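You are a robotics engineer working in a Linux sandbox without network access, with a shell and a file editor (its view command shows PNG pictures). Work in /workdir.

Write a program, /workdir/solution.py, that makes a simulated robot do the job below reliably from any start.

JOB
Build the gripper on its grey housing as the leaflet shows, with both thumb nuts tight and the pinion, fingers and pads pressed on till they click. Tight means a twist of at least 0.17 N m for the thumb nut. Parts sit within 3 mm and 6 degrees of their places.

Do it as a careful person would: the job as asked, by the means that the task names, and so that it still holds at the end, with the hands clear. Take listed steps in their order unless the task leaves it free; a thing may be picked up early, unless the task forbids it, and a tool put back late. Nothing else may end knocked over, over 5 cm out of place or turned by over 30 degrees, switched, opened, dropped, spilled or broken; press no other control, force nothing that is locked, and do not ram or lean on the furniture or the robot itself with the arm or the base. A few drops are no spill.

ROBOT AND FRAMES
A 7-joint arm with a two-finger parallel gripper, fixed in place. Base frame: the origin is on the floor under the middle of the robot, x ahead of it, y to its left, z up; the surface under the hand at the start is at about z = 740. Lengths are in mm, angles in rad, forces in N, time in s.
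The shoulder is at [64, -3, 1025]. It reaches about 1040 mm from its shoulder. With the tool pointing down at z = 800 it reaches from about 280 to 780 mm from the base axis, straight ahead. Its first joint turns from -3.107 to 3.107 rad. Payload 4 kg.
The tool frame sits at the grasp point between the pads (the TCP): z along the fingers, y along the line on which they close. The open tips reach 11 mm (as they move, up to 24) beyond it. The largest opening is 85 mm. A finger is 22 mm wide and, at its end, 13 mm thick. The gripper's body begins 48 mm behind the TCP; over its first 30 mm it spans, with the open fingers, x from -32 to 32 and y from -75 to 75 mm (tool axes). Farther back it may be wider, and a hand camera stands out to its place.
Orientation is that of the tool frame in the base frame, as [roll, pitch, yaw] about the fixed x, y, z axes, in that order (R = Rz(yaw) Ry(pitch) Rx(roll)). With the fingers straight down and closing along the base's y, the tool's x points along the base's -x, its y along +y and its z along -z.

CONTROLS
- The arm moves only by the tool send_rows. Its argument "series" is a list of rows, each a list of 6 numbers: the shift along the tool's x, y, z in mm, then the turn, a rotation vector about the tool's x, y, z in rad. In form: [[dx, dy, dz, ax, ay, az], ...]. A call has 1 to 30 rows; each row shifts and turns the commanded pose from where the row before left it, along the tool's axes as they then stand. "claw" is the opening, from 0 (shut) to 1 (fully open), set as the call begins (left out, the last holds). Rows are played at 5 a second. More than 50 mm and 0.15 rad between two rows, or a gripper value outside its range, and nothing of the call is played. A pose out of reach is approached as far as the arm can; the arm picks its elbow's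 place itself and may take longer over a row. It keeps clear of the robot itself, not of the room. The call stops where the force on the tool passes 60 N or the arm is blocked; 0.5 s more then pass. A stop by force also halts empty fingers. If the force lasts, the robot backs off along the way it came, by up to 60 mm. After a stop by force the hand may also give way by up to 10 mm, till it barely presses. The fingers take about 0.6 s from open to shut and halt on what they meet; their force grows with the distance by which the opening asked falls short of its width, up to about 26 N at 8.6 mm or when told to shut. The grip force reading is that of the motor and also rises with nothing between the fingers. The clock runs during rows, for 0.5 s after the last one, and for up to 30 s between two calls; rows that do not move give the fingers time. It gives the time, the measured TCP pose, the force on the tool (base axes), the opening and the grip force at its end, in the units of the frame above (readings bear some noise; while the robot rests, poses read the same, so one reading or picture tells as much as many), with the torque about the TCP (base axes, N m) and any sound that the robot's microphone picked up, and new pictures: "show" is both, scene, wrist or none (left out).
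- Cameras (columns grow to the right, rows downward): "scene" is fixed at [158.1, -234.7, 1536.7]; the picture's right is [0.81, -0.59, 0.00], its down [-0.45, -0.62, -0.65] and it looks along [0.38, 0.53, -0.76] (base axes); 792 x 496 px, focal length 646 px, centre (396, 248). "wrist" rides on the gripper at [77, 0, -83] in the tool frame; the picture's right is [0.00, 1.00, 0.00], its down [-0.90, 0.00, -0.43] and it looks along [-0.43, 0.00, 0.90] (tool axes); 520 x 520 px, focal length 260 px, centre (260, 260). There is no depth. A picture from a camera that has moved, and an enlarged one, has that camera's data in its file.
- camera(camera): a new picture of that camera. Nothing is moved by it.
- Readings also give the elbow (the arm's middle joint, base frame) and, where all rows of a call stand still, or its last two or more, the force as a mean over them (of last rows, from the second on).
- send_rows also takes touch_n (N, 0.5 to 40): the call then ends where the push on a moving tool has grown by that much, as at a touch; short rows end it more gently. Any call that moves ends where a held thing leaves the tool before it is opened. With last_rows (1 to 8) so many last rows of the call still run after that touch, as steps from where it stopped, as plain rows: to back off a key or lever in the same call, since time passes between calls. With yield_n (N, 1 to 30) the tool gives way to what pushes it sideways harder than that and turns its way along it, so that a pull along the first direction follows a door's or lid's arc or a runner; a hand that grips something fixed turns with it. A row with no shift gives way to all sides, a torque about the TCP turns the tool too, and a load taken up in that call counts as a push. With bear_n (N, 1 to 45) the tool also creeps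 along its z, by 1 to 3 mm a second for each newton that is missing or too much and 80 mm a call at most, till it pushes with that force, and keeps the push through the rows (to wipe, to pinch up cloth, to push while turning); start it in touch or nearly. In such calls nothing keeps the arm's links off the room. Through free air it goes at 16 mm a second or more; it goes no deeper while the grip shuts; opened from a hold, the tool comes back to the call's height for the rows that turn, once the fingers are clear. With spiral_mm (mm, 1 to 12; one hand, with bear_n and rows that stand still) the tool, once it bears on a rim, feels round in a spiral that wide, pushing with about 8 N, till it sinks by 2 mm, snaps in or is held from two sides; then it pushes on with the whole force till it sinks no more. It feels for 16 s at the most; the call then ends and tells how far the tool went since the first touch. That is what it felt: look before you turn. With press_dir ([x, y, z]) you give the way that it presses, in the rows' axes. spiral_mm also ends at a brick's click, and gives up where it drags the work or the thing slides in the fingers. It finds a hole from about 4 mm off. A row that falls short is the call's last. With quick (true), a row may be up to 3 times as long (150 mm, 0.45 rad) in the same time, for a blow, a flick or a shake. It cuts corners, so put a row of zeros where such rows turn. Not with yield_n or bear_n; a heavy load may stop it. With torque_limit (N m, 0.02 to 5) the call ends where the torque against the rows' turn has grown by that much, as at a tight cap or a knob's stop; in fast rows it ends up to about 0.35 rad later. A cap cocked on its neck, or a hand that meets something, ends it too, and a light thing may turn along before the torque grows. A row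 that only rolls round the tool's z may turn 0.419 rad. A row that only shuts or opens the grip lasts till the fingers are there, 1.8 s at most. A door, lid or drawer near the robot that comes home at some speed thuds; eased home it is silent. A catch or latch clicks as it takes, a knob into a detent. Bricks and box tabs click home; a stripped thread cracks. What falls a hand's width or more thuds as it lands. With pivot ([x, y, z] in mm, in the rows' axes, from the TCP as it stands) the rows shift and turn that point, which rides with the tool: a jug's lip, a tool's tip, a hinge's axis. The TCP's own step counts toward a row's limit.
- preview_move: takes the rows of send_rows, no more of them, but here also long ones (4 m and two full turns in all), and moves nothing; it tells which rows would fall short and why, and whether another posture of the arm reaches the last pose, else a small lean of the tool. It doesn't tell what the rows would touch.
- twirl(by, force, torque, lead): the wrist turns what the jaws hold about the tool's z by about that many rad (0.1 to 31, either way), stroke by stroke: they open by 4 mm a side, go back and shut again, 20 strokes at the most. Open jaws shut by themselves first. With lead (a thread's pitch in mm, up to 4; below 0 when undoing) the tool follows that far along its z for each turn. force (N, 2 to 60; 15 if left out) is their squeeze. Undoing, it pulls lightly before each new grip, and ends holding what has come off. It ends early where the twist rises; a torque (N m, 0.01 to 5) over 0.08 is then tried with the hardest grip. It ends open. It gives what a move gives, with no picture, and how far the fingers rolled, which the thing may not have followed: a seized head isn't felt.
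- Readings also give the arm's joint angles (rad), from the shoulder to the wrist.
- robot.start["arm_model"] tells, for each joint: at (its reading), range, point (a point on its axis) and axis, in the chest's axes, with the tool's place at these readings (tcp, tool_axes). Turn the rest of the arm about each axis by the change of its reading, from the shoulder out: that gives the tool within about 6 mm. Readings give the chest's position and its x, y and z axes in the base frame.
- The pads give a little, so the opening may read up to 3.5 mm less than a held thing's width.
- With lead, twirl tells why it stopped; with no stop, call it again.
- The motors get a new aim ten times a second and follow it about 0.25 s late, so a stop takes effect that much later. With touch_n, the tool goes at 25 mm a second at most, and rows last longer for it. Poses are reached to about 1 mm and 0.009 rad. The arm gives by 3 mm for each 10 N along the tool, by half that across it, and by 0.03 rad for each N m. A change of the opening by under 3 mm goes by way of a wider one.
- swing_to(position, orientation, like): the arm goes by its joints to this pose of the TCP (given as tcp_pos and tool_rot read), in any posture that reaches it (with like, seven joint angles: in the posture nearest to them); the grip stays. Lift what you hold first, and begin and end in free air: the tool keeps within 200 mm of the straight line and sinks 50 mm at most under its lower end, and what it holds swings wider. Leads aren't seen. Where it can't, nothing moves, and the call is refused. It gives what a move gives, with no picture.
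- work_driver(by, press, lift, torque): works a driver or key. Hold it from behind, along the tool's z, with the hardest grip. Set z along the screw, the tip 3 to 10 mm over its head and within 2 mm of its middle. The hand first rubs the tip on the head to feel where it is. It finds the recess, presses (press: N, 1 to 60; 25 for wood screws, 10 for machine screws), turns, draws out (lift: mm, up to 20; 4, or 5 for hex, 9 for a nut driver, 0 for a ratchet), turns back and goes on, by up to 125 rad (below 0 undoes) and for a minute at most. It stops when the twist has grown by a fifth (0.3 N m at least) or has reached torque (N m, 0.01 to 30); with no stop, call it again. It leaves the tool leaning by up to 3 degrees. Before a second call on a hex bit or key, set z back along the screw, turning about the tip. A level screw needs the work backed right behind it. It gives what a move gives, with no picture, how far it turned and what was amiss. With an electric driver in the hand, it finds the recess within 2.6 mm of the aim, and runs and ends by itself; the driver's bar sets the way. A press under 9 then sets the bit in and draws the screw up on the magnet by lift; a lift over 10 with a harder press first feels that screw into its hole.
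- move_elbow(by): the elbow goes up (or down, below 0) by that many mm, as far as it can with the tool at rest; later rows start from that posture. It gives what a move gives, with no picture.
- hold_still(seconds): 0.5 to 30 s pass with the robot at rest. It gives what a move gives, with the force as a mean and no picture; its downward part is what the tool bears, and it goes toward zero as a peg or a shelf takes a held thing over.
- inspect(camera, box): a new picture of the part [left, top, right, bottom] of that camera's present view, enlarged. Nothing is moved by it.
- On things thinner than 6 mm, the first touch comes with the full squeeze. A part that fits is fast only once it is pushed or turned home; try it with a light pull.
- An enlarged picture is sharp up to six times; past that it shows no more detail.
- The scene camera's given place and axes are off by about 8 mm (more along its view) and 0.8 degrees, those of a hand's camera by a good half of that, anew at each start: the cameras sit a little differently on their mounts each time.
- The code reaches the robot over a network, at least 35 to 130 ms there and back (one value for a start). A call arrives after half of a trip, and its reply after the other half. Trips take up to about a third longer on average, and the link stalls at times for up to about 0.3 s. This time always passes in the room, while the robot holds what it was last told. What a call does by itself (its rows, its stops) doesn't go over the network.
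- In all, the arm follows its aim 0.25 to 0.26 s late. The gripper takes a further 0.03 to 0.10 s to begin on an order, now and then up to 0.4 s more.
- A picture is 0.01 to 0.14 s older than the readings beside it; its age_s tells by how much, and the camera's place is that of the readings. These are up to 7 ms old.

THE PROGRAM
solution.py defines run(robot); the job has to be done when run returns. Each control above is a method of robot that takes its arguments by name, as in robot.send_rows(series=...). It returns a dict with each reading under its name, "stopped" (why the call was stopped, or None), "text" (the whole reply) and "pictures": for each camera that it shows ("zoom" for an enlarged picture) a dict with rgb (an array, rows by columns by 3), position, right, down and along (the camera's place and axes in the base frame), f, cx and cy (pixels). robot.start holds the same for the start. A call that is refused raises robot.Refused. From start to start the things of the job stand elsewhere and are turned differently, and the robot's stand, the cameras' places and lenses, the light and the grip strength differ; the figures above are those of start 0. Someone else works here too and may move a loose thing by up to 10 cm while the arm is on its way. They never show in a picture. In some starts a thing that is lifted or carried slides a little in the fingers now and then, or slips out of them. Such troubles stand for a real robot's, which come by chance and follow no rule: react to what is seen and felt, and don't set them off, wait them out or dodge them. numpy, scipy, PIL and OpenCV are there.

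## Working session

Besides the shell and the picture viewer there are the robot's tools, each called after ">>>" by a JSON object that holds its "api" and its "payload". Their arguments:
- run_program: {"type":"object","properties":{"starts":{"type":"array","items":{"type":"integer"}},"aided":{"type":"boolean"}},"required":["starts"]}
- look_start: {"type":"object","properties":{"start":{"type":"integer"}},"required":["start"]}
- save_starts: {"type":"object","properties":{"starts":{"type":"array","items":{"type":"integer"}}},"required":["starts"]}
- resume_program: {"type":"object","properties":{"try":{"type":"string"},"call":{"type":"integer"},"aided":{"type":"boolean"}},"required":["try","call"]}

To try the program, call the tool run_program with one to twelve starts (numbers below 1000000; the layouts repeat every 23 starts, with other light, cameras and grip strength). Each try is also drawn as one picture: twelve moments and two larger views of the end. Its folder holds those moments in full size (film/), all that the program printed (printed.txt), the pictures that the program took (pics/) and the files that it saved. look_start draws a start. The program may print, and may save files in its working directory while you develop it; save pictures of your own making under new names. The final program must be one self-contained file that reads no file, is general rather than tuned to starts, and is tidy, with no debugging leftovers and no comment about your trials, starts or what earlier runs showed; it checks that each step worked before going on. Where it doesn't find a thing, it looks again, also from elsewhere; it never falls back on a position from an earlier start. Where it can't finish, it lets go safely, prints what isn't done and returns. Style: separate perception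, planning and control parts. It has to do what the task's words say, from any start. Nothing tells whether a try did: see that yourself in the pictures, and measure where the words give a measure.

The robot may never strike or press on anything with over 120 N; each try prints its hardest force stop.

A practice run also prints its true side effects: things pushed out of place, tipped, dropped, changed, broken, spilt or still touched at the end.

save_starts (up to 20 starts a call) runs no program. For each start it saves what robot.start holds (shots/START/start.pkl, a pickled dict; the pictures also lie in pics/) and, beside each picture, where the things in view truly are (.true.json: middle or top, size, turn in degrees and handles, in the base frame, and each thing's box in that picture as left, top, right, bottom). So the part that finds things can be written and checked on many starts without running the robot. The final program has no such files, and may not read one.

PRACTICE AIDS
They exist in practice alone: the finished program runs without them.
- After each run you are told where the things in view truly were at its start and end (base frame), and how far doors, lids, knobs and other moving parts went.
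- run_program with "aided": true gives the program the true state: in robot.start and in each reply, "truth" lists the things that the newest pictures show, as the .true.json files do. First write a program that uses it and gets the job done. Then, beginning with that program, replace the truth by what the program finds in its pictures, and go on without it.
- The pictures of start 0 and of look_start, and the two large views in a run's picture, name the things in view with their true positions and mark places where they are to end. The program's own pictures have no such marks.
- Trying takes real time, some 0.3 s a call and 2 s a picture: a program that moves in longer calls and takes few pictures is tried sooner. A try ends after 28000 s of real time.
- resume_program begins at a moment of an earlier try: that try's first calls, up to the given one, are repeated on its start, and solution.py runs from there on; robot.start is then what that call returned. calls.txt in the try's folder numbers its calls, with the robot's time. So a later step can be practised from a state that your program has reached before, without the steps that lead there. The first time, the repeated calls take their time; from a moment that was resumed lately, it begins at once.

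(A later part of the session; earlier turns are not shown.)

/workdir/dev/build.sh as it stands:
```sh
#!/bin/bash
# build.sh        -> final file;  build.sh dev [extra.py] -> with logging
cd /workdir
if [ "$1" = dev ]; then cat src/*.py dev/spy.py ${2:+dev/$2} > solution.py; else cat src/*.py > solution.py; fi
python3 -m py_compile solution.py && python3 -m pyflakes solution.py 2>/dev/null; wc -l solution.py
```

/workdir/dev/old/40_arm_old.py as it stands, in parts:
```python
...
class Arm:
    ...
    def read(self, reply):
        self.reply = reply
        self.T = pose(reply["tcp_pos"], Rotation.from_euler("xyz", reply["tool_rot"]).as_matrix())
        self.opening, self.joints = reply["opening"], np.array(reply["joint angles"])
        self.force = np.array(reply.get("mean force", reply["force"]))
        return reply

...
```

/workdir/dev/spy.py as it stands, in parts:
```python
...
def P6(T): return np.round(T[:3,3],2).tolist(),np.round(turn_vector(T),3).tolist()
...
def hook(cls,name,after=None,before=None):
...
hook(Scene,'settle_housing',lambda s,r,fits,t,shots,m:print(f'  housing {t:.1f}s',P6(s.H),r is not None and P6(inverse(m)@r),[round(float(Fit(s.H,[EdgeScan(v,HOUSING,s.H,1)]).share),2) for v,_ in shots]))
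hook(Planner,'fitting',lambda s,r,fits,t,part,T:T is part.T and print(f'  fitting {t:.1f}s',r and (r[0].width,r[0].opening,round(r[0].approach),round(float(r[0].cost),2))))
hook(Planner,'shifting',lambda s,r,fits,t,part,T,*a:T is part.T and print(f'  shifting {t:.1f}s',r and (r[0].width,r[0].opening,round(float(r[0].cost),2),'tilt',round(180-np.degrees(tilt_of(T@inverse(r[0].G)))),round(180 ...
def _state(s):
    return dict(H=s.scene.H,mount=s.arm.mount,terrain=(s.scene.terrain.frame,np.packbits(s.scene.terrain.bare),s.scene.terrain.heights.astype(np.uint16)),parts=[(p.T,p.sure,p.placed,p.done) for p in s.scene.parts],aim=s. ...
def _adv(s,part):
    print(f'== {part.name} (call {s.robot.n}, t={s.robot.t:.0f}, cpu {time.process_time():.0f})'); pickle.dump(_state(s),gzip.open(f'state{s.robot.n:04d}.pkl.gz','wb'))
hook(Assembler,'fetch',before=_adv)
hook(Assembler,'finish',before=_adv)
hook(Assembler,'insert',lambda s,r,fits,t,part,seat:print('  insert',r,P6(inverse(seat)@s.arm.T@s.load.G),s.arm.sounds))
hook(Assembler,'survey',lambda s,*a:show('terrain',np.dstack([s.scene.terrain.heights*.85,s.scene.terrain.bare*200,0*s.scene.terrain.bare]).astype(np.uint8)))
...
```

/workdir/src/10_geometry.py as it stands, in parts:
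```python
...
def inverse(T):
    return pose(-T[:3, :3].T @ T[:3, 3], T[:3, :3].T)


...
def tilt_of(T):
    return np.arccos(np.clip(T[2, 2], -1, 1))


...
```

```bash
cd /workdir && cat src/38_plan.py
```

```text
# ----------------------------------------------------------------------------
# Planning
# ----------------------------------------------------------------------------

class Trouble(Exception):
    """A step went wrong in a way that a fresh look and another try may mend."""


# A part and its pose in the tool frame.
Load = namedtuple("Load", "part G")
# A way to hold a part: the tool's pose, and the part's once the fingers have closed on it.
Hold = namedtuple("Hold", "cost tool width closed")
# How to take a part: its pose in the tool frame before and after the fingers close, its width
# there, the opening to come with, how far the hand starts back from it, and the level shift that
# frees the part before it is lifted.
Grasp = namedtuple("Grasp", "before G width opening approach escape cost")
# A grasp, and the pose to which it brings the part.
Move = namedtuple("Move", "grasp end")
# A view to wish for: the hand's yaw and its lean (about the outward and the sideways axis), both
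# as seen from the base, and the distance and direction (tool axes) from the camera to the thing.
Outlook = namedtuple("Outlook", "yaw distance ray lean", defaults=[(-0.2, 0, 1), (0, 0)])

RELEASE_SLACK = 8.0
TWIRL_START = 1.3
LOOSE_BERTH = 3.0
AWKWARD = 6.5
TILTS = np.radians([0, 7, -7, 14, -14, 24, -24, 34, -34, 45, -45, 56, -56])
# How the closing fingers may slide (mm) or turn (rad) a part that can't be held where it lies.
NUDGES = [(k * slide, k * skew) for slide, skew in ((6, 0), (12, 0), (0, 0.25), (0, 0.5))
          for k in (1, -1)]


class Kinematics:
    """The arm's posture with the elbow straight up, from the link lengths of its model."""

    def __init__(self, start):
        model = start["arm_model"]
        points = np.array(model["point"]) + start["chest position"]
        tcp = np.array(model["tcp"]) + start["chest position"]
        self.shoulder = np.r_[points[0, :2], points[1, 2]]
        self.upper, self.fore, self.hand = (np.linalg.norm(a - b) for a, b in (
            (points[3], points[1]), (points[5], points[3]), (tcp, points[5])))
        self.limits = np.array(model["range"])[:, 1]

    def outward(self, point):
        return unit((point - self.shoulder) * LEVEL)

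    def wrist(self, T):
        return T[:3, 3] - self.hand * T[:3, 2]

    def posture(self, T):
        w = self.wrist(T) - self.shoulder
        bend = np.clip((w @ w - self.upper ** 2 - self.fore ** 2) / (2 * self.upper * self.fore),
                       -1, 1)
        q1, q4 = np.arctan2(w[1], w[0]), np.arccos(bend)
        q2 = np.arctan2(np.hypot(w[0], w[1]), w[2]) \
            - np.arctan2(self.fore * np.sin(q4), self.upper + self.fore * bend)
        m = (turn(Z * q1) @ turn(Y * (q2 + q4))).T @ T[:3, :3] * (-1, -1, 1)
        return np.array([q1, q2, 0, q4, -np.arctan2(m[1, 2], m[0, 2]),
                         np.arccos(np.clip(m[2, 2], -1, 1)), -np.arctan2(m[2, 1], -m[2, 0])])

    def reaches(self, T):
        """Whether the posture keeps well off the joints' limits and the wrist's singularity."""
        q = self.posture(T)
        return 0.35 < q[3] < self.limits[3] - 0.08 and abs(q[4]) < 1.6 \
            and 0.2 < q[5] < self.limits[5] - 0.08 and abs(q[6]) < self.limits[6] - 0.2

    def elbow(self, q):
        return self.shoulder + self.upper * (turn(Z * q[0]) @ turn(Y * q[1]))[:, 2]

    def tool(self, q):
        fore = turn(Z * q[0]) @ turn(Y * (q[1] + q[3]))
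        R = fore @ turn(-Z * q[4]) @ turn(Y * q[5]) @ turn(Z * (np.pi - q[6]))
        return pose(self.elbow(q) + self.fore * fore[:, 2] + self.hand * R[:, 2], R)

    def forearm(self, T):
        """Points round the wrist and the forearm."""
        axis = np.linspace(self.wrist(T), self.elbow(self.posture(T)), 5)
        ball = 62 * unit(np.array(list(itertools.product((-1, 0, 1), repeat=3)), float))
        return (axis[:, None] + ball).reshape(-1, 3)

    def drawn_in(self, T):
        """The pose, moved towards or away from the base as far as the arm's length demands."""
        w = self.wrist(T) - self.shoulder
        limits = [self.upper ** 2 + self.fore ** 2 + 2 * self.upper * self.fore * np.cos(q4)
                  - w[2] ** 2 for q4 in (self.limits[3] - 0.07, 0.34)]
        radius = np.hypot(w[0], w[1])
        change = np.clip(radius, *np.sqrt(np.maximum(limits, 0))) - radius
        return shifted(T, change * unit(w * LEVEL))

    def between(self, a, b):
        """Tool poses on the way of the joints from pose a to pose b."""
        qa, qb = self.posture(a), self.posture(b)
        count = int(max(np.linalg.norm((b - a)[:3, 3]) / 20, np.abs(qb - qa).max() / 0.1)) + 2
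        return [self.tool(q) for q in np.linspace(qa, qb, count)]


class Planner:
    """Chooses views, grasps, places and routes that keep clear of all that is known."""

    def __init__(self, kinematics, scene):
        self.kinematics, self.scene = kinematics, scene

    # Clearance

    def lowest(self, tool, opening, load=None):
        """How far the hand, with its load, is above the bench."""
        z = apply(tool, hand_model(round(opening))[0].corners)[:, 2].min()
        if load:
            z = min(z, apply(tool @ load.G, load.part.shape.corners)[:, 2].min())
        return z - self.scene.bench

    def gap(self, points, but, limit):
        """The least distance from the points to the ground's hills and the known things."""
        scene = self.scene
        hills = scene.terrain.height(points)
        least = np.min((points[:, 2] - scene.bench - hills)[hills > 0] / 2, initial=limit)
        least = HOUSING.gap(scene.H, points, least)
        for part in scene.known(but):
            berth = 0 if part.placed else LOOSE_BERTH
            least = part.shape.gap(part.T, points, least + berth) - berth
        return least

    def room(self, tool, opening, load=None, but=None, limit=25.0):
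        """The least gap between the arm's end, with its load, and everything but the bench."""
        hand, points = hand_model(round(opening))
        points = [apply(tool, points), self.kinematics.forearm(tool)]
        if load:
            points.append(apply(tool @ load.G, load.part.points))
            but = load.part
        least = self.gap(np.vstack(points), but, limit)
        others = [apply(part.T, part.points) for part in self.scene.known(but)]
        return hand.gap(tool, np.vstack(others), least) if others else least

    def sight(self, part, T, eye):
        """The share of a part at T that no other thing hides from an eye."""
        screens = self.scene.screens(self.scene.known(part))
        return in_sight(eye, apply(T, part.points[::len(part.points) // 40 + 1]), screens).mean()

    def is_clear(self, tool, opening, load=None):
        """Whether a pose is one to travel through: high enough for things that were moved."""
        return self.lowest(tool, opening, load) > (55 if load else 105) \
            and self.room(tool, opening, load) > 18

    # Routes and views

    def above(self, T, opening, load=None, least=0.0):
        """The poses that climb from T to a clear one, no lower than `least`."""
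        climb = [T]
        while climb[-1][2, 3] < least or not self.is_clear(climb[-1], opening, load):
            if len(climb) > 40:
                raise Trouble("there is no clear way")
            climb.append(self.kinematics.drawn_in(shifted(climb[-1], 12 * Z)))
        return climb

    def crossing(self, a, b, opening, load):
        """Poses from one clear pose to another, which rise over whatever lies between."""
        way = self.kinematics.between(a, b)
        places = np.linspace(a[:3, 3], b[:3, 3], len(way))
        way = [self.kinematics.drawn_in(pose(p, T[:3, :3])) for p, T in zip(places, way)]
        heights = np.array([self.above(T, opening, load)[-1][2, 3] for T in way])
        steps = np.abs(np.subtract.outer(*[np.arange(len(way))] * 2))
        heights = (heights - 20 * np.maximum(steps - 1, 0)).max(1)
        return [self.above(T, opening, load, z - 1)[-1] for T, z in zip(way, heights)] + [b]

    def may_swing(self, a, b, opening):
        return all(self.lowest(T, opening) > 95 and self.room(T, opening) > 15
                   for T in self.kinematics.between(a, b))

    def upright(self, point, yaw):
        """The tool pointing down at a point; at a yaw of pi the camera is on the far side."""
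        outward = self.kinematics.outward(point)
        return turn(Z * (np.arctan2(outward[1], outward[0]) + yaw)) @ DOWN

    def overhead(self, point):
        """A pose that looks down on a point from above the reach of anything on the bench."""
        place = point * LEVEL + Z * (BENCH_Z + 345)
        return self.kinematics.drawn_in(pose(place, self.upright(point, np.pi)))

    def outlook(self, point, wish, mount, opening):
        """A clear tool pose from which the camera sees a point much as wished, or None."""
        outward, heading = self.kinematics.outward(point), self.upright(point, wish.yaw)
        leans, factors = (0, 0.12, -0.12, 0.25, -0.25, 0.4, 0.55, 0.7), (1, 1.15, 1.3, 1.5, 1.8)
        for lean, factor in sorted(itertools.product(leans, factors), key=lambda t: abs(t[0]) + t[1]):
            R = turn(wish.lean[0] * outward + (wish.lean[1] - lean) * np.cross(Z, outward)) @ heading
            sight = factor * wish.distance * unit(np.array(wish.ray, float))
            T = pose(point - R @ (mount[:3, 3] + sight), R)
            if self.kinematics.reaches(T) and self.is_clear(T, opening):
                return T
        return None

    def best_outlook(self, part, mount, opening):
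        """The tool pose from which a loose part shows best, or None."""
        wishes = [Outlook(np.pi + yaw, 220 + part.shape.radius, (-0.3, 0, 1))
                  for yaw in (0, 1.1, -1.1, 2.2, -2.2)]
        best = 0.0, None
        for wish in wishes:
            T = self.outlook(part.place, wish, mount, opening)
            share = 0.0 if T is None else self.sight(part, part.T, apply(T, EYE))
            if share > 0.9:
                return T
            best = max(best, (share, T), key=lambda t: t[0])
        return best[1]

    # Grasps

    def seat(self, part):
        """Where the part has to go, given where the part under it really is."""
        shift = np.zeros(3)
        if part.base and part.base.placed:
            shift = (apply(self.scene.error(part.base), part.mate) - part.mate) * part.follows
        return self.scene.H @ shifted(part.seat, shift)

    def holds(self, part, T, tilts, nudges=((0, 0),)):
        """The reachable ways to hold a part that is at T, cheapest first."""
        found = []
        for grip, (slide, skew) in itertools.product(part.grips, nudges):
            centre, axis = apply(T, grip.centre), T[:3, :3] @ grip.axis
            closed = shifted(turned(T, Z * skew, centre), slide * unit(axis * LEVEL))
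            if abs(axis[2]) > 0.3 or not self.may_nudge(part, T, closed, grip.width, slide, skew):
                continue
            for sign, tilt in itertools.product((1, -1), tilts):
                y = sign * closed[:3, :3] @ grip.axis
                z = turn(y * tilt) @ (-closed[:3, 2] if tilt_of(T) < 0.3 else unit(y * y[2] - Z))
                tool = pose(apply(closed, grip.centre) - z * (tip_reach(grip.width) - grip.depth),
                            np.array([np.cross(y, z), y, z]).T)
                lift = max(0.0, 1.6 - self.lowest(tool, grip.width))
                tool = shifted(tool, Z * lift)
                if lift < 9 and self.kinematics.reaches(tool):
                    cost = grip.cost + 2 * abs(tilt) + 5 * abs(y[2]) + 0.2 * lift \
                        + 0.1 * abs(slide) + 3 * abs(skew) + self.strain(tool)
                    found.append(Hold(cost, tool, grip.width, closed))
        return sorted(found, key=lambda hold: hold.cost)

    def may_nudge(self, part, T, closed, width, slide, skew):
        """Whether the closing fingers catch the part low enough, and move it only into the free."""
        if not (slide or skew):
            return True
        before, after = apply(T, part.points), apply(closed, part.points)
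        return not (skew and part.turns > 2 and tilt_of(T) < 0.3) and width + 2 * abs(slide) < 70 \
            and tip_reach(width) - tip_reach(width + 2 * abs(slide)) < 3 \
            and np.linalg.norm(after - before, axis=1).max() < 13 \
            and self.gap(after, part, 1) >= self.gap(before, part, 1) - 0.5

    def strain(self, tool, best=0.0):
        """A cost for a wrist that is rolled far from the best angle."""
        roll = abs(self.kinematics.posture(tool)[6] - best)
        return 0.06 * roll ** 2 + 2 * max(0.0, roll - 2.4)

    def grasp(self, part, T, hold):
        """The Grasp for a hold, if the hand can come to it and lift the part; else None."""
        cost, tool, width, closed = hold
        before, G = inverse(tool) @ T, inverse(tool) @ closed
        if self.room(tool, width + 5, but=part, limit=2) < 2 or self.own_gap(part, G, width) < -1.5:
            return None
        top = apply(T, part.shape.corners)[:, 2].max() - self.scene.bench
        approach = np.clip((top + 8 - self.lowest(tool, width)) / -tool[2, 2], 22, 60)
        way = [tool @ pose(-Z * back) for back in np.linspace(0, approach, 4)]
        if not self.kinematics.reaches(way[-1]):
            return None
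        span = width + 2 * abs((before - G)[1, 3]) + 22 * abs(np.sin(yaw_of(closed @ inverse(T))))
        margin, opening = max((self.margin(part, before, way, span + slack), span + slack)
                              for slack in (14, 9, 6))
        escape = self.escape(part, hold) if margin >= 2 else None
        if escape is None:
            return None
        hidden = self.sight(part, T, apply(way[-1], EYE)) < 0.35
        failures = sum(is_near(before, other, 6, 0.2) for other in part.mishaps)
        return Grasp(before, G, width, opening, approach, escape,
                     cost + (8 - margin) / 2 + 1.5 * hidden + 2.5 * failures)

    def margin(self, part, before, way, opening):
        """By how much, up to 8 mm, the open hand may stray on its way to a part."""
        if opening > FULL_OPENING or self.lowest(way[0], opening) < 0.8:
            return 0.0
        return min(1.5 * self.own_gap(part, before, opening) + 0.5,
                   *(self.room(T, opening, but=part, limit=8) for T in way))

    def escape(self, part, hold):
        """The shortest level shift after which a held part can be lifted freely, or None."""
        if self.scene.is_on_mate(part):
            return np.zeros(3)
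        points = apply(hold.closed, part.points)
        least = min(self.gap(points, part, 1), 1) - 0.7
        shifts = [length * turn(Z * angle) @ X for length in (6, 14, 25, 40, 60)
                  for angle in np.arange(0, 2 * np.pi, np.pi / 6)]
        for shift in [np.zeros(3)] + shifts:
            slide = [shift * share + 2 * Z for share in (0.15, 0.5, 1)]
            rise = [shift + height * Z for height in (14, 25, 50)]
            if all(self.gap(points + d, part, 3) >= 3 for d in rise) \
                    and all(self.gap(points + d, part, 1) >= least for d in slide) \
                    and self.kinematics.reaches(shifted(hold.tool, rise[1])) \
                    and all(self.room(shifted(hold.tool, d), hold.width, but=part, limit=2) >= 2
                            for d in slide[1:] + rise):
                return shift
        return None

    @staticmethod
    def own_gap(part, G, opening):
        hand, points = hand_model(round(opening))
        return min(part.shape.gap(G, points, 5), hand.gap(inverse(G), part.points, 5))

    def can_leave(self, part, tool, width, margin):
        """Whether the hand can come down to a pose, open there and draw back."""
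        poses = [tool, tool @ pose(-25 * Z), shifted(tool, 35 * Z)]
        opening = width + RELEASE_SLACK
        return all(map(self.kinematics.reaches, poses)) and self.lowest(tool, opening) > 1.0 \
            and all(self.room(T, opening, but=part, limit=margin) >= margin for T in poses)

    def fitting(self, part, T):
        """The best Move by which an upright part goes straight to its seat, or None."""
        if tilt_of(T) > 0.3:
            return None
        least, best, seats = AWKWARD, None, part.alike(self.seat(part))
        if T is part.T and self.scene.is_on_mate(part):
            least, seats = np.inf, [max(seats, key=lambda seat: np.trace(inverse(seat) @ T))]
        roll, weight = (TWIRL_START, 10) if part.fastening == "screw" else (0.0, 1)
        for hold in self.holds(part, T, [0.0]):
            grasp = hold.cost < least and self.grasp(part, T, hold)
            if not grasp:
                continue
            ends = [(weight * self.strain(seat @ inverse(grasp.G), roll), seat) for seat in seats]
            for strain, seat in sorted(ends, key=lambda t: t[0])[:4]:
                if grasp.cost + strain < least \
                        and self.can_leave(part, seat @ inverse(grasp.G), hold.width, 1.5):
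                    least, best = grasp.cost + strain, Move(grasp, seat)
        return best

    def twirling(self, nut):
        """The tool pose round a nut that is started on its stud."""
        stud, grip = self.seat(nut)[:3, 3], nut.grips[0]
        height = nut.T[2, 3] + grip.centre[2] - grip.depth + tip_reach(grip.width)
        return pose(stud * LEVEL + height * Z, self.upright(stud, np.pi + TWIRL_START))

    # Moving a part to where, and turning it to how, it can be taken

    def free_spots(self, part, avoid=()):
        """A few roomy places on the bench, in easy reach and well away from the parts `avoid`."""
        scene, shoulder = self.scene, self.kinematics.shoulder * LEVEL + Z * self.scene.bench
        ahead = self.kinematics.outward(scene.H[:3, 3])
        patch = ring(0, 0, 0, 30, 10)[:, :3]
        spots = []
        for radius, angle in itertools.product(range(340, 660, 25), np.arange(-0.9, 0.91, 0.05)):
            spot = shoulder + radius * turn(Z * angle) @ ahead
            if scene.terrain.is_bare(spot + patch).mean() > 0.85 \
                    and not scene.terrain.height(spot + 3 * patch).any() \
                    and all(np.linalg.norm(spot - other.place) > 190 for other in avoid):
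                room = self.gap(spot + 10 * Z[None], part, 70 + part.shape.radius)
                away = np.linalg.norm(spot - part.place)
                spots.append((room - 0.12 * away - 0.15 * abs(radius - 490), spot))
        chosen = []
        for _, spot in sorted(spots, key=lambda t: -t[0]):
            if len(chosen) < 5 and all(np.linalg.norm(spot - other) > 70 for other in chosen):
                chosen.append(spot)
        return chosen

    def stands_free(self, part, T):
        points = apply(T, part.points)
        return self.gap(points, part, 15) >= 15 and self.scene.terrain.is_bare(points).mean() > 0.8

    def shifts(self, part, T, holds, spots, lookahead):
        """Moves over the bench that bring a part nearer to being fitted, the most useful first.

        A part that lies wrong is turned a quarter towards upright. With lookahead, it may also
        go to any place from which the next move can be made.
        """
        def turns_left(P):
            return round(tilt_of(P) / (np.pi / 2))

        def helps(end):
            if not turns_left(end):
                return self.fitting(part, end)
            return any(self.shifts(part, end, self.holds(part, end, TILTS), spots[:2], False))

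        grasps = functools.cache(lambda i: self.grasp(part, T, holds[i]))
        for rest in sorted(part.rests, key=turns_left):
            gain = turns_left(T) - turns_left(rest)
            if gain < 0 or not (gain or lookahead):
                continue
            ends = [flat_pose(*spot, yaw) @ rest
                    for spot in spots for yaw in np.arange(0, 2 * np.pi, np.pi / 8)]
            is_free = functools.cache(lambda k: self.stands_free(part, ends[k]))
            is_useful = functools.cache(lambda k: bool(gain or helps(ends[k])))
            for i, (_, tool, width, closed) in enumerate(holds if ends else []):
                grip = inverse(closed) @ tool
                if (rest @ grip)[2, 2] > -0.5 or self.lowest(ends[0] @ grip, width) < 1.0 \
                        or not grasps(i):
                    continue
                for k in sorted(range(len(ends)), key=lambda k: k // 16 + self.strain(ends[k] @ grip)):
                    if self.kinematics.reaches(ends[k] @ grip) and is_free(k) \
                            and self.can_leave(part, ends[k] @ grip, width, 8) and is_useful(k):
                        yield gain, Move(grasps(i), ends[k])
                        break

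    def shifting(self, part, avoid=()):
        """The best Move over the bench for a part, nudging it if need be; or None."""
        spots, options = self.free_spots(part, avoid), []
        for nudges in ([(0, 0)], NUDGES):
            holds = self.holds(part, part.T, TILTS, nudges)
            options += itertools.islice(self.shifts(part, part.T, holds, spots, True), 8)
            if any(move.grasp.cost < AWKWARD - 2 for _, move in options):
                break
        return min(options, key=lambda t: t[1].grasp.cost - 4 * t[0], default=(0, None))[1]

    def blocker(self, part, move, waiting):
        """The loose neighbour to take away first, if that makes the part much easier to take."""
        near = [other for other in self.scene.known(part, *waiting)
                if not other.placed and np.linalg.norm(other.place - part.place) < 260]
        if not near or move and move.grasp.cost < AWKWARD:
            return None
        with self.scene.supposing(absent=near):
            better = self.fitting(part, part.T) or self.shifting(part)
        if not better or move and better.grasp.cost > move.grasp.cost - 1.5:
            return None
        tool = part.T @ inverse(better.grasp.before)
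        hand, _ = hand_model(round(better.grasp.opening))
        return min(near, key=lambda other: hand.gap(tool, apply(other.T, other.points), 300))

    def hemmed_in(self):
        """The parts so near the housing that they couldn't be fitted from there in their turn."""
        scene, found = self.scene, []
        for i, part in enumerate(scene.parts):
            if part.sure and HOUSING.gap(scene.H, apply(part.T, part.points), 40) < 40:
                with scene.supposing(fitted=scene.parts[:i]):
                    found += [] if self.fitting(part, part.T) else [part]
        return found

    def resting_place(self, load, width):
        """Somewhere to put down a part as it is held, or None."""
        part = load.part
        for spot, rest, yaw in itertools.product(self.free_spots(part), part.rests,
                                                 np.arange(0, 2 * np.pi, np.pi / 6)):
            T = flat_pose(*spot, yaw) @ rest
            if self.can_leave(part, T @ inverse(load.G), width, 8) and self.stands_free(part, T):
                return T
        return None
```

```bash
cd /workdir && cat src/40_arm.py src/50_job.py
```

```text
# ----------------------------------------------------------------------------
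# Control: the arm
# ----------------------------------------------------------------------------

STILL = [0.0] * 6
GIVE = np.array([0.15, 0.15, 0.3])


class Dropped(Trouble):
    """The held part has left the fingers."""


class Arm:
    """Moves and readings. `T` is the measured tool pose and `aim` the commanded one."""

    def __init__(self, robot):
        self.robot, self.kinematics = robot, Kinematics(robot.start)
        self.sounds = []
        self._read(robot.start)
        self.aim = self.T
        picture = robot.start["pictures"]["wrist"]
        self.mount = inverse(self.T) @ stated_camera(picture)
        self.lens = View(picture, self.T @ self.mount)

    def _read(self, reply):
        self.T = pose(reply["tcp_pos"], Rotation.from_euler("xyz", reply["tool_rot"]).as_matrix())
        self.opening, self.joints = reply["opening"], np.array(reply["joint angles"])
        self.force = np.array(reply.get("mean force", reply["force"]))
        self.text = reply["text"]
        self.sounds += re.findall(r"\w+", " ".join(re.findall(r"heard: (.*)", self.text)))

    def _call(self, control, end, **arguments):
        """Make a call that leaves the commanded pose at `end` if it is known; why it stopped."""
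        try:
            reply = getattr(self.robot, control)(**arguments)
        except self.robot.Refused as refusal:
            raise Trouble(f"{control} was refused: {refusal}") from None
        self._read(reply)
        stopped = reply["stopped"]
        if end is None or stopped:
            end = self.T @ pose(-GIVE * (self.T[:3, :3].T @ self.force))
        self.aim = end
        if stopped and "left the tool" in stopped:
            raise Dropped("the part slipped out of the fingers")
        return stopped

    def send(self, rows, end=None, **options):
        return self._call("send_rows", end, series=np.round(rows, 5).tolist(), **options)

    def follow(self, poses, speed=200.0, rate=0.7, rest=0, **options):
        """Go straight through the poses, in mm/s and rad/s at most, then rest some rows."""
        way = [self.aim]
        for goal in poses:
            start = way[-1]
            shift, spin = (goal - start)[:3, 3], turn_vector(inverse(start) @ goal)
            count = int(5 * max(np.linalg.norm(shift) / speed, np.linalg.norm(spin) / rate)) + 1
            way += [shifted(start, shift * share) @ pose(R=turn(spin * share))
                    for share in np.arange(1, count + 1) / count]
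        way += [way[-1]] * rest
        for first in range(0, len(way) - 1, 30):
            leg = way[first:first + 31]
            steps = [inverse(a) @ b for a, b in zip(leg, leg[1:])]
            stopped = self.send([np.r_[T[:3, 3], turn_vector(T)] for T in steps],
                                None if "bear_n" in options else leg[-1], **options)
            if stopped:
                return stopped
        return None

    def glide(self, poses, speed=200.0, **options):
        """Follow poses through what should be free air."""
        stopped = self.follow(poses, speed, **options)
        if stopped or np.linalg.norm((self.T - self.aim)[:3, 3]) > 10:
            self.aim = self.T
            raise Trouble(f"a move did not get through ({stopped or 'it fell short'})")

    def swing(self, T):
        """Go to a pose by the joints, which lands more exactly than rows do."""
        like = self.kinematics.posture(T)
        angles = Rotation.from_matrix(T[:3, :3]).as_euler("xyz")
        stopped = self._call("swing_to", T, position=T[:3, 3].tolist(),
                             orientation=angles.tolist(), like=like.tolist())
        if stopped:
            raise Trouble(f"a move did not get through ({stopped})")

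    def grip(self, opening):
        self.send([STILL], self.aim, claw=float(np.clip(opening / FULL_OPENING, 0, 1)))

    def twirl(self, by, torque):
        """Screw down what is between the fingers; how far they rolled, and why they stopped."""
        stopped = self._call("twirl", None, by=float(by), torque=torque, lead=THREAD_PITCH)
        rolled = re.search(r"fingers rolled: (\S+)", self.text)
        return abs(float(rolled[1])) if rolled else by, stopped

    def picture(self, points=None):
        """A picture of the hand camera: all of its view, or enlarged round the points."""
        camera = self.T @ self.mount
        if points is None:
            picture = self.robot.camera(camera="wrist")["pictures"]["wrist"]
        else:
            pixels = self.lens.project(points, camera)
            low, high, size = pixels.min(0), pixels.max(0), self.lens.size.min()
            side = int(np.clip((high - low).max(), size / 6, size))
            corner = np.clip(np.rint((low + high - side) / 2), 0, self.lens.size - side)
            window = [int(v) for v in (*corner, *(corner + side))]
            picture = self.robot.inspect(camera="wrist", box=window)["pictures"]["zoom"]
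        return View(picture, camera, [(hand_model(round(self.opening))[0], self.T)])


# ----------------------------------------------------------------------------
# Control: the job
# ----------------------------------------------------------------------------

CALIBRATION_VIEWS = [
    Outlook(3.14, 250, (0, -0.55, 1)), Outlook(1.9, 220, lean=(0.4, 0)),
    Outlook(1.5, 250, (0, 0.55, 1)), Outlook(0.6, 220, Z, (0, -0.4)),
    Outlook(3.14, 250, (0, 0.55, 1)), Outlook(4.4, 220, lean=(-0.4, 0)),
    Outlook(4.8, 250, (0, -0.55, 1))]
OPPOSITE_VIEWS = [Outlook(np.pi + k * 1.57, 190, (-0.42, 0, 1)) for k in (1, -1)]
SURVEY_PLACES = [(0, 0), (270, 0), (-270, 0), (-200, 130), (200, 130), (200, -130), (-200, -130),
                 (-450, 0), (450, 0)]
TRIES_PER_PART = 16
TIGHTENING_TORQUE = 0.26


class GiveUp(Exception):
    """The job can't be finished."""


class Assembler:
    """Fits the parts one by one, looking afresh after every step and every mishap."""

    def __init__(self, robot):
        self.robot, self.arm = robot, Arm(robot)
        self.scene = Scene(self.arm.picture)
        self.planner = Planner(self.arm.kinematics, self.scene)
        self.load = self.just_seen = None

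    def build(self):
        self.find_housing()
        self.survey()
        for part in self.planner.hemmed_in():
            self.attempt(self.shift, part)
        for part in self.scene.parts:
            for _ in range(TRIES_PER_PART):
                if not part.placed:
                    self.attempt(self.fetch, part)
                if part.placed:
                    self.attempt(self.finish, part)
                if part.done:
                    break
            else:
                raise GiveUp(f"the {part.name} could not be fitted")

    def attempt(self, step, *arguments):
        """Do a step; after a mishap, get the hand empty and clear for the next one."""
        for _ in range(4):
            try:
                return step(*arguments)
            except Trouble as trouble:
                print(f"Trouble: {trouble}.")
                if isinstance(trouble, Dropped):
                    self.lose_load()
                step, arguments = self.clear_hand, ()
        raise GiveUp("the hand could not be got clear")

    def fetch(self, part):
        """Put a part on its mate, or else bring it to where or how it can be taken for that."""
        if part.base and part.base is not self.just_seen:
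            self.true_up(part.base)
        self.locate(part)
        move = self.planner.fitting(part, part.T)
        if not move:
            self.shift(part, located=True)
        elif self.scene.is_on_mate(part):
            self.take(part, move.grasp)
            self.put_on(part, move.end, lined_up=True)
        else:
            self.pick(part, move.grasp)
            self.put_on(part, move.end)

    def shift(self, part, waiting=(), located=False):
        """Move a loose part to a free place, or else a neighbour that is in the way of that."""
        if not located:
            self.locate(part)
        move = self.planner.shifting(part, waiting)
        blocker = self.planner.blocker(part, move, waiting)
        if blocker:
            self.shift(blocker, (*waiting, part))
        elif move:
            self.pick(part, move.grasp)
            self.set_down(move.end)
        else:
            part.sure = False
            part.doubts.append(part.T)
            raise Trouble(f"there is no way to take the {part.name}")

    def finish(self, part):
        if part.fastening == "screw":
            self.tighten(part)
        part.placed = part.done = self.true_up(part) and self.scene.is_seated(part)
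        if not part.done:
            raise Trouble(f"the {part.name} does not sit right")

    # Moving about

    def travel(self, goal):
        """Go up, across and down to a pose near the bench or the assembly."""
        arm, planner, opening = self.arm, self.planner, self.arm.opening
        climb = planner.above(arm.aim, opening, self.load)
        descent = planner.above(goal, opening, self.load)[::-1]
        way = climb[3::3] + climb[-1:]
        if self.load or not planner.may_swing(climb[-1], descent[0], opening):
            way += planner.crossing(climb[-1], descent[0], opening, self.load)
        if len(way) > 1 or len(climb) > 1:
            arm.glide(way, 160 if self.load else 240)
        arm.swing(descent[0])
        if len(descent) > 1:
            arm.glide(descent[3::3] + [goal], touch_n=8)

    def look_from(self, point, wish):
        goal = self.planner.outlook(point, wish, self.arm.mount, self.arm.opening)
        if goal is not None:
            self.travel(goal)
        return goal is not None

    def clear_hand(self):
        """Put down whatever is held, and rise clear."""
        if self.load:
            self.arm.glide([shifted(self.arm.aim, 20 * Z)])
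            place = self.planner.resting_place(self.load, self.arm.opening)
            if place is None:
                raise Trouble("there is nowhere to put the part down")
            self.set_down(place)
        self.arm.glide(self.planner.above(self.arm.aim, self.arm.opening)[::-3][::-1])

    # Looking

    def find_housing(self):
        """Find the housing, and calibrate the hand camera on it."""
        arm, scene = self.arm, self.scene
        picture = self.robot.start["pictures"]["scene"]
        guess = spot_housing(View(picture, stated_camera(picture)))
        places = [550 * turn(Z * angle) @ X for angle in (0, 0.6, -0.6, 1.2, -1.2)]
        arm.grip(20)
        for place in places if guess is None else [guess[:3, 3]] + places:
            arm.swing(self.planner.overhead(place))
            if not scene.look_for_housing():
                continue
            shots = []
            for wish in CALIBRATION_VIEWS:
                if self.look_from(apply(scene.H, CHANNEL_Z * Z), wish):
                    shots.append((arm.picture(apply(scene.H, 1.1 * HOUSING.corners)), arm.T))
            mount = scene.settle_housing(shots, arm.mount)
            if mount is not None:
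                arm.mount = mount
                return
            arm.glide([self.planner.overhead(arm.T[:3, 3])])
        raise GiveUp("the housing was not found")

    def survey(self):
        """Look over the bench till every part is found."""
        for i, place in enumerate(SURVEY_PLACES):
            if i >= 3 and all(part.sure for part in self.scene.parts):
                return
            self.attempt(self.look_over, apply(self.scene.H, (*place, 0)), Outlook(np.pi, 400))

    def look_over(self, point, wish, sought=None):
        if self.look_from(point, wish):
            self.scene.look_round(sought)

    def look_closely(self, part):
        """Look at a loose part from its best side; whether it is there."""
        goal = self.planner.best_outlook(part, self.arm.mount, self.arm.opening)
        if goal is not None:
            self.travel(goal)
            self.scene.look_round()
        return part.sure and (goal is None or self.scene.confirm(part) is not False)

    def locate(self, part):
        """Look for a loose part where it was last, then round there, then all over the bench."""
        if part.sure and self.look_closely(part):
            return
        looks = [(apply(self.scene.H, (*place, 0)), Outlook(np.pi + yaw, 400))
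                 for yaw in (0, 1.2, -1.2) for place in SURVEY_PLACES]
        if part.T is not None:
            last = part.place * LEVEL + Z * self.scene.bench
            looks = [(last, Outlook(np.pi + yaw, distance, (-0.1, 0, 1))) for yaw, distance
                     in ((0, 340), (1.5, 340), (-1.5, 340), (2.5, 300), (0, 260))] + looks
        for point, wish in looks:
            self.look_over(point, wish, part)
            if part.sure and self.look_closely(part):
                return
        raise GiveUp(f"the {part.name} was not found")

    def examine(self, part):
        """Measure a part on the assembly from two sides; whether it was seen there."""
        top = apply(part.T, part.shape.middle * LEVEL + (part.shape.high[2] - 8) * Z)
        wishes = OPPOSITE_VIEWS[::1 if self.arm.joints[6] > 0 else -1]
        views = [self.scene.close_view(part, part.T, 6)
                 for wish in wishes if self.look_from(top, wish)]
        self.just_seen = part
        return self.scene.on_seat(part, views)

    def check_load(self):
        """See how the held part sits in the fingers now."""
        part, G = self.load
        if self.arm.opening < 2:
            raise Dropped(f"the {part.name} is no longer in the fingers")
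        seen = self.scene.in_hand(part, G, self.arm.T)
        if seen is not None:
            self.load = Load(part, seen)

    def lose_load(self):
        """Take a dropped part to be on its mate if it was over that, else somewhere below."""
        if self.load:
            (part, G), self.load = self.load, None
            part.T, part.sure = self.arm.T @ G, False
            seat = max(part.alike(self.planner.seat(part)),
                       key=lambda T: np.trace(inverse(T) @ part.T))
            part.T = seat if np.hypot(*(part.T - seat)[:2, 3]) < 8 \
                else shifted(part.T, Z * (self.scene.bench - part.T[2, 3]))

    # Taking and putting down

    def take(self, part, grasp):
        arm, planned = self.arm, part.T
        back = pose(-grasp.approach * Z)
        arm.grip(grasp.opening)
        self.travel(part.T @ inverse(grasp.before) @ back)
        if self.scene.confirm(part) is False or distance(part.T, planned) > 5:
            part.mishaps.append(grasp.before)
            raise Trouble(f"the {part.name} is not where it was seen")
        tool = part.T @ inverse(grasp.before)
        arm.swing(tool @ back)
        fault = None
        if arm.follow([tool], 25, rest=1, touch_n=5) and (inverse(tool) @ arm.T)[2, 3] < -2.5:
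            fault = "met something on the way to"
        else:
            G = shifted(grasp.G, (inverse(arm.T) @ part.T - grasp.before)[:3, 3] * (X + Z))
            arm.grip(0)
            if not grasp.width - 4 < arm.opening < max(grasp.width + 2, grasp.opening - 12):
                fault = "did not close as planned on"
                arm.grip(grasp.opening)
        if fault:
            part.mishaps.append(grasp.before)
            arm.glide([tool @ back])
            raise Trouble(f"the fingers {fault} the {part.name}")
        self.load, part.doubts, part.mishaps = Load(part, G), [], []

    def pick(self, part, grasp):
        self.take(part, grasp)
        freed = shifted(self.arm.aim, grasp.escape + 2 * Z)
        if grasp.escape.any():
            self.arm.glide([shifted(self.arm.aim, 2 * Z), freed], 40)
        self.arm.glide([shifted(freed, 23 * Z)], 80)

    def set_down(self, T):
        part = self.load.part
        self.travel(shifted(T, 15 * Z) @ inverse(self.load.G))
        self.check_load()
        self.arm.follow([shifted(T, -4 * Z) @ inverse(self.load.G)], 12, touch_n=3)
        self.release()
        part.T = T

    def release(self):
        """Ease the push, open the fingers and draw back."""
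        arm, (part, G) = self.arm, self.load
        if arm.force[2] > 3:
            arm.follow([shifted(arm.aim, Z * 0.4 * (arm.force[2] - 2))], rest=1)
        part.T, self.load = arm.T @ G, None
        arm.grip(arm.opening + RELEASE_SLACK)
        arm.glide([arm.aim @ pose(-25 * Z)], 80)

    # Fitting

    def height_over(self, seat):
        return (self.arm.T @ self.load.G - seat)[2, 3]

    def put_on(self, part, seat, lined_up=False):
        """Bring the held part home, trying again a little to each side if it doesn't go."""
        self.just_seen = None
        for offset in ((0, 0), (0, 0), (0, 1), (0, -1), (1.2, 0), (-1.2, 0)):
            if not lined_up:
                self.line_up(part, seat @ pose((*offset, 0)))
            if self.insert(part, seat):
                part.placed = True
                self.release()
                return
            rise, lined_up = part.entry + 6 - self.height_over(seat), False
            self.arm.glide([shifted(self.arm.T, max(rise, 3) * Z)], 30)
        raise Trouble(f"the {part.name} did not go on")

    def line_up(self, part, seat):
        self.travel(shifted(seat, (part.entry + 10) * Z) @ inverse(self.load.G))
        self.check_load()
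        tool = seat @ inverse(self.load.G)
        if not self.planner.can_leave(part, tool, self.arm.opening, 0.5):
            raise Trouble(f"the {part.name} has slid too far in the fingers")
        self.arm.swing(shifted(tool, (part.entry + 3) * Z))

    def insert(self, part, seat):
        """Lower the held part on to its mate; whether it went home, or a nut took the thread."""
        arm = self.arm
        bottom = shifted(arm.aim, -Z * (self.height_over(seat) + 3))
        arm.sounds.clear()
        arm.follow([bottom], 12, touch_n=3)
        if part.fastening == "screw":
            return self.start_thread(seat)
        if self.height_over(seat) > 2 and "snap" not in arm.sounds:
            arm.follow([bottom], 10, touch_n=4)
        if self.height_over(seat) > 3 and part.shape.radius < 50:
            arm.send([STILL] * 5, bear_n=10, spiral_mm=3)
        if part.fastening is None:
            return self.height_over(seat) < 2
        for force in (8, 14, 22):
            if "snap" not in arm.sounds and self.height_over(seat) < 4:
                arm.send([STILL] * 8, bear_n=force)
        return "snap" in arm.sounds

    def start_thread(self, seat):
        """Turn the held nut under a light push; whether it then holds against a light pull."""
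        arm = self.arm
        arm.follow([turned(arm.aim, -Z * 3.0, seat[:3, 3])], bear_n=4)
        arm.follow([shifted(arm.T, 4.5 * Z)], 10, rest=3)
        holds = arm.force[2] < -2
        if holds:
            arm.follow([shifted(arm.aim, -4 * Z)], 10, rest=1)
        return holds

    def tighten(self, nut):
        """Run a started nut down its thread till the twist has twice risen well past the mark."""
        arm, seat, tool = self.arm, self.planner.seat(nut), self.planner.twirling(nut)
        arm.grip(nut.grips[0].width + 12)
        self.travel(shifted(tool, 15 * Z))
        arm.swing(shifted(tool, 15 * Z))
        arm.glide([tool], touch_n=6)
        left, rises = 2 * np.pi * max(0.0, (nut.T - seat)[2, 3]) / THREAD_PITCH, 0
        for _ in range(10):
            by = 1.5 if rises else np.clip(left + 6, 6, 31)
            rolled, stopped = arm.twirl(by, TIGHTENING_TORQUE)
            left, rises = left - rolled, rises + ("twist" in (stopped or ""))
            if rises == 2:
                break
        nut.T = seat
        arm.glide([shifted(arm.aim, 25 * Z)])
        if rises < 2:
            nut.placed = self.examine(nut)
            raise Trouble(f"the {nut.name} did not get tight")

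    def true_up(self, part):
        """Measure a placed part, and bring it back if the gears have run off; whether it's seen."""
        for _ in range(3):
            if not self.examine(part):
                return False
            motion = self.scene.run_off(part)
            plan = motion is not None and self.planner.fitting(part, part.T)
            if not plan:
                break
            self.take(part, plan.grasp)
            self.arm.follow([inverse(motion) @ self.arm.aim], 5, rate=0.1, rest=2, touch_n=12)
            self.release()
        return True


def run(robot):
    assembler = Assembler(robot)
    try:
        assembler.build()
    except (GiveUp, Trouble) as reason:
        print(f"Stopped: {reason}.")
    missing = [part.name for part in assembler.scene.parts if not part.done]
    print("Not done: " + ", ".join(missing) if missing else "The gripper is built.")
```

```bash
cd /workdir; cat dev/log.sh dev/ed.py dev/lib.py dev/tplan.py dev/states.py; ls runs
```

```text
#!/bin/bash
# log.sh RUN [all] : compact log
R=$(ls -d /workdir/runs/$1* | tail -1)
if [ "$2" = all ]; then cut -c1-210 $R/printed.txt; else grep -vE "^    #.*(swing|claw=|send_[0-9]+  t=|touch_n=8|touch_n=5 ).*j7=[-0-9.]+$" $R/printed.txt | grep -vE "looked .*\[\]" | cut -c1-200; fi
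def sub(p,a,b,cnt=1):
    p='/workdir/src/'+p; s=open(p).read(); assert a in s,(p,a); open(p,'w').write(s.replace(a,b,cnt))
def between(p,a,b,new):
    p='/workdir/src/'+p; s=open(p).read(); i=s.index(a); j=s.index(b,i) if b else len(s); open(p,'w').write(s[:i]+new+s[j:])
G,K,V,F,S,P,A,J='10_geometry.py 15_kit.py 20_view.py 30_find.py 35_scene.py 38_plan.py 40_arm.py 50_job.py'.split()
import glob,json,pickle,sys,time,gzip
for f in sorted(glob.glob('/workdir/src/*.py')): exec(compile(open(f).read(),f,'exec'))
_s=open('/workdir/dev/spy.py').read(); exec(_s[:_s.index('_n=[0]')])
def FS(f): return 'None' if f is None else f'{f.share:.2f}/{f.outline_share:.2f}/{f.shown:.2f}'
sys.path.insert(0,'/workdir/dev')
from mont import mont
def load(i):
    d=pickle.load(open(f'/workdir/shots/{i}/start.pkl','rb'))
    t={}
    for c in('scene','wrist'):
        for x in json.load(open(f'/workdir/shots/{i}/pics/000_{c}.true.json'))['things']:
            t.setdefault((x['name'],*x['centre']),x)[c]=x.get('box')
    return d,list(t.values())
from PIL import Image
def runviews(R,mount=None):
    out=[]; m0=None
    for j in sorted(glob.glob(f'/workdir/runs/{R}*/pics/*.json')):
        if 'true' in j: continue
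        p=json.load(open(j)); p['rgb']=np.array(Image.open(j[:-4]+'png').convert('RGB')); v=View(p,stated_camera(p)); v.name=j.split('/')[-1]; out.append(v)
    return out

def rundir(R): return sorted(glob.glob(f'/workdir/runs/{R}*'))[-1]+'/'
def myviews(R):
    """call number -> View with the calibrated camera"""
    D=rundir(R); recs=pickle.load(open(D+'views.pkl','rb')); files=sorted((f for f in glob.glob(D+'pics/*.png') if not f.split('/')[-1].startswith('000')),key=lambda f:int(f.split('/')[-1].split('_')[0]))
    out={}
    for r,f in zip(recs,files[len(files)-len(recs):]):
        r['rgb']=np.array(Image.open(f).convert('RGB')); v=View(r,r['camera'],[(hand_model(round(r['opening']))[0],r['tool'])]); v.tool=r['tool']; v.file=f; out[r['call']]=v
    return out
def mystate(R,n):
    st=pickle.load(gzip.open(rundir(R)+f'state{n:04d}.pkl.gz')); sc=Scene(None); sc.H=st['H']; sc.terrain=Terrain(st['terrain'][0])
    sc.terrain.bare=np.unpackbits(st['terrain'][1])[:361*361].reshape(361,361); sc.terrain.heights=st['terrain'][2].astype(float)
    for p,x in zip(sc.parts,st['parts']): p.T,p.sure,p.placed,p.done=x
    return sc,Planner(Kinematics({'arm_model':st['model'],'chest position':st.get('chest',[0,0,1024.6])}),sc),st
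from states import *
def fix(i,sc,t):
    if i==18: sc.parts[0].T=flat_pose(776,188,sc.bench,np.radians(75))
    if i==12: sc.parts[6].T=flat_pose(293,-197,sc.bench,0); sc.parts[6].sure=True
def shift(sc,pl,part,waiting=()):
    t1=time.time(); g=pl.shifting(part,waiting); b=pl.blocker(part,g,waiting)
    if b: return f'<{part.name[:9]} blocked ({g and round(g.grasp.cost,1)})>'+shift(sc,pl,b,waiting+(part,))
    s=f'[{part.name[:9]} r={np.linalg.norm((part.place-pl.kinematics.shoulder)[:2]):.0f} '
    if g:
        n=inverse(g.grasp.before)@g.grasp.G
        s+=f'tilt{round(180-np.degrees(tilt_of(part.T@inverse(g[0].G))))} w{g[0].width} o{g[0].opening:.0f} c{g[0].cost:.1f}'+(f' nudge{distance(n,np.eye(4)):.0f}/{yaw_of(n):.2f}' if not is_near(n,np.eye(4),.1,.01) else ''); s+=f" esc{np.linalg.norm(g[0].escape):.0f}"*bool(g[0].escape.any()); part.T=g.end
    else: s+='NONE'
    return s+f' {time.time()-t1:.0f}s]'
if __name__=='__main__':
  for i in map(int,sys.argv[1:]):
    sc,pl,st,t,D=surveyed(i); fix(i,sc,t); out=[]; t0=time.time()
    for part in pl.hemmed_in(): out.append('early'+shift(sc,pl,part))
    for part in sc.parts:
        for k in range(4):
            f=pl.fitting(part,part.T)
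            if f: break
            out.append(shift(sc,pl,part))
            if 'NONE' in out[-1]: break
        if not f or f[0].cost>3.5 or f[0].escape.any(): out.append(f'{part.name[:9]} '+(f'{f[0].width:.0f}/{f[0].cost:.1f} e{np.linalg.norm(f[0].escape):.0f}' if f else 'FAIL'))
        part.T=sc.H@part.seat; part.placed=part.sure=True
    print(i,f'{time.time()-t0:.0f}s',' '.join(out),flush=True)
from lib import *
import os
def surveyed(i):
    D=sorted(glob.glob(f'/workdir/runs/0[12][0-9]_start{i}'))
    D=[d for d in D if int(d.split('/')[-1][:3]) in (19,20,21,22) and glob.glob(d+'/state*')][0]
    n=int(sorted(glob.glob(D+'/state*'))[0][-11:-7]); R=D.split('/')[-1]
    st=pickle.load(gzip.open(f'{D}/state{n:04d}.pkl.gz')); sc=Scene(None); sc.H=st['H']; sc.terrain=Terrain(st['terrain'][0])
    sc.terrain.bare=np.unpackbits(st['terrain'][1])[:361*361].reshape(361,361); sc.terrain.heights=st['terrain'][2].astype(float)
    for p,x in zip(sc.parts,st['parts']): p.T,p.sure,p.placed,p.done=x
    d,t=load(i)
    return sc,Planner(Kinematics(d),sc),st,t,D
if __name__=='__main__':
  for i in range(23):
    sc,pl,st,t,D=surveyed(i); out=[]
    C=np.array([x['centre'] for x in t],float)
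    for p in sc.parts:
        if p.T is None: out.append(p.name+' MISSING'); continue
        e=np.linalg.norm(C[:,:2]-p.place[:2],axis=1).min()
        if e>2.5: out.append(f'{p.name} off {e:.1f} at {np.round(p.place)}')
    print(i,np.round(sc.H[:3,3],1),round(np.degrees(yaw_of(sc.H)),1),'sh',np.round(pl.kinematics.shoulder),'r',round(np.linalg.norm((sc.H[:3,3]-pl.kinematics.shoulder)[:2])),out)
003_start0
004_start0
005_start0
006_start0
007_start0
008_start0
009_start0
010_start17
011_start17
012_start17
013_start17
014_start17
015_start17
016_start17
017_start17
018_start2
019_start2
019_start3
020_start1
020_start17
020_start22
020_start9
021_start0
021_start10
021_start11
021_start12
021_start4
021_start5
021_start6
021_start7
021_start8
022_start13
022_start14
022_start15
022_start16
022_start18
022_start19
022_start20
022_start21
```

```bash
cd /workdir && python3 - <<'E'
s=open('dev/spy.py').read()
i=s.index("hook(Planner,'fitting'"); j=s.index("def _state")
s=s[:i]+'''hook(Planner,'fitting',lambda s,r,fits,t,part,T:T is part.T and print(f'  fitting {part.name} {t:.1f}s',r and (r[0].width,round(r[0].opening),round(r[0].approach),round(float(r[0].cost),2),np.round(r[0].escape).tolist())))
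hook(Planner,'shifting',lambda s,r,fits,t,part,*a:print(f'  shifting {part.name} {t:.1f}s',r and (r[0].width,round(r[0].opening),round(float(r[0].cost),2),'tilt',round(180-np.degrees(tilt_of(part.T@inverse(r[0].before)))),round(180-np.degrees(tilt_of(r[1]@inverse(r[0].G)))),'esc',np.round(r[0].escape).tolist(),P6(r[1]))))
'''+s[j:]
s=s.replace("hook(Assembler,'finish',before=_adv)","hook(Assembler,'finish',before=_adv)\nhook(Assembler,'shift',before=lambda s,part,*a:_adv(s,part))")
s=s.replace("parts=[(p.T,p.sure,p.placed,p.done) for p in s.scene.parts]","parts=[(p.T,p.sure,p.placed,p.done) for p in s.scene.parts],chest=s.robot.start['chest position']")
open('dev/spy.py','w').write(s)
E
dev/build.sh dev
```

```text
2038 solution.py
```

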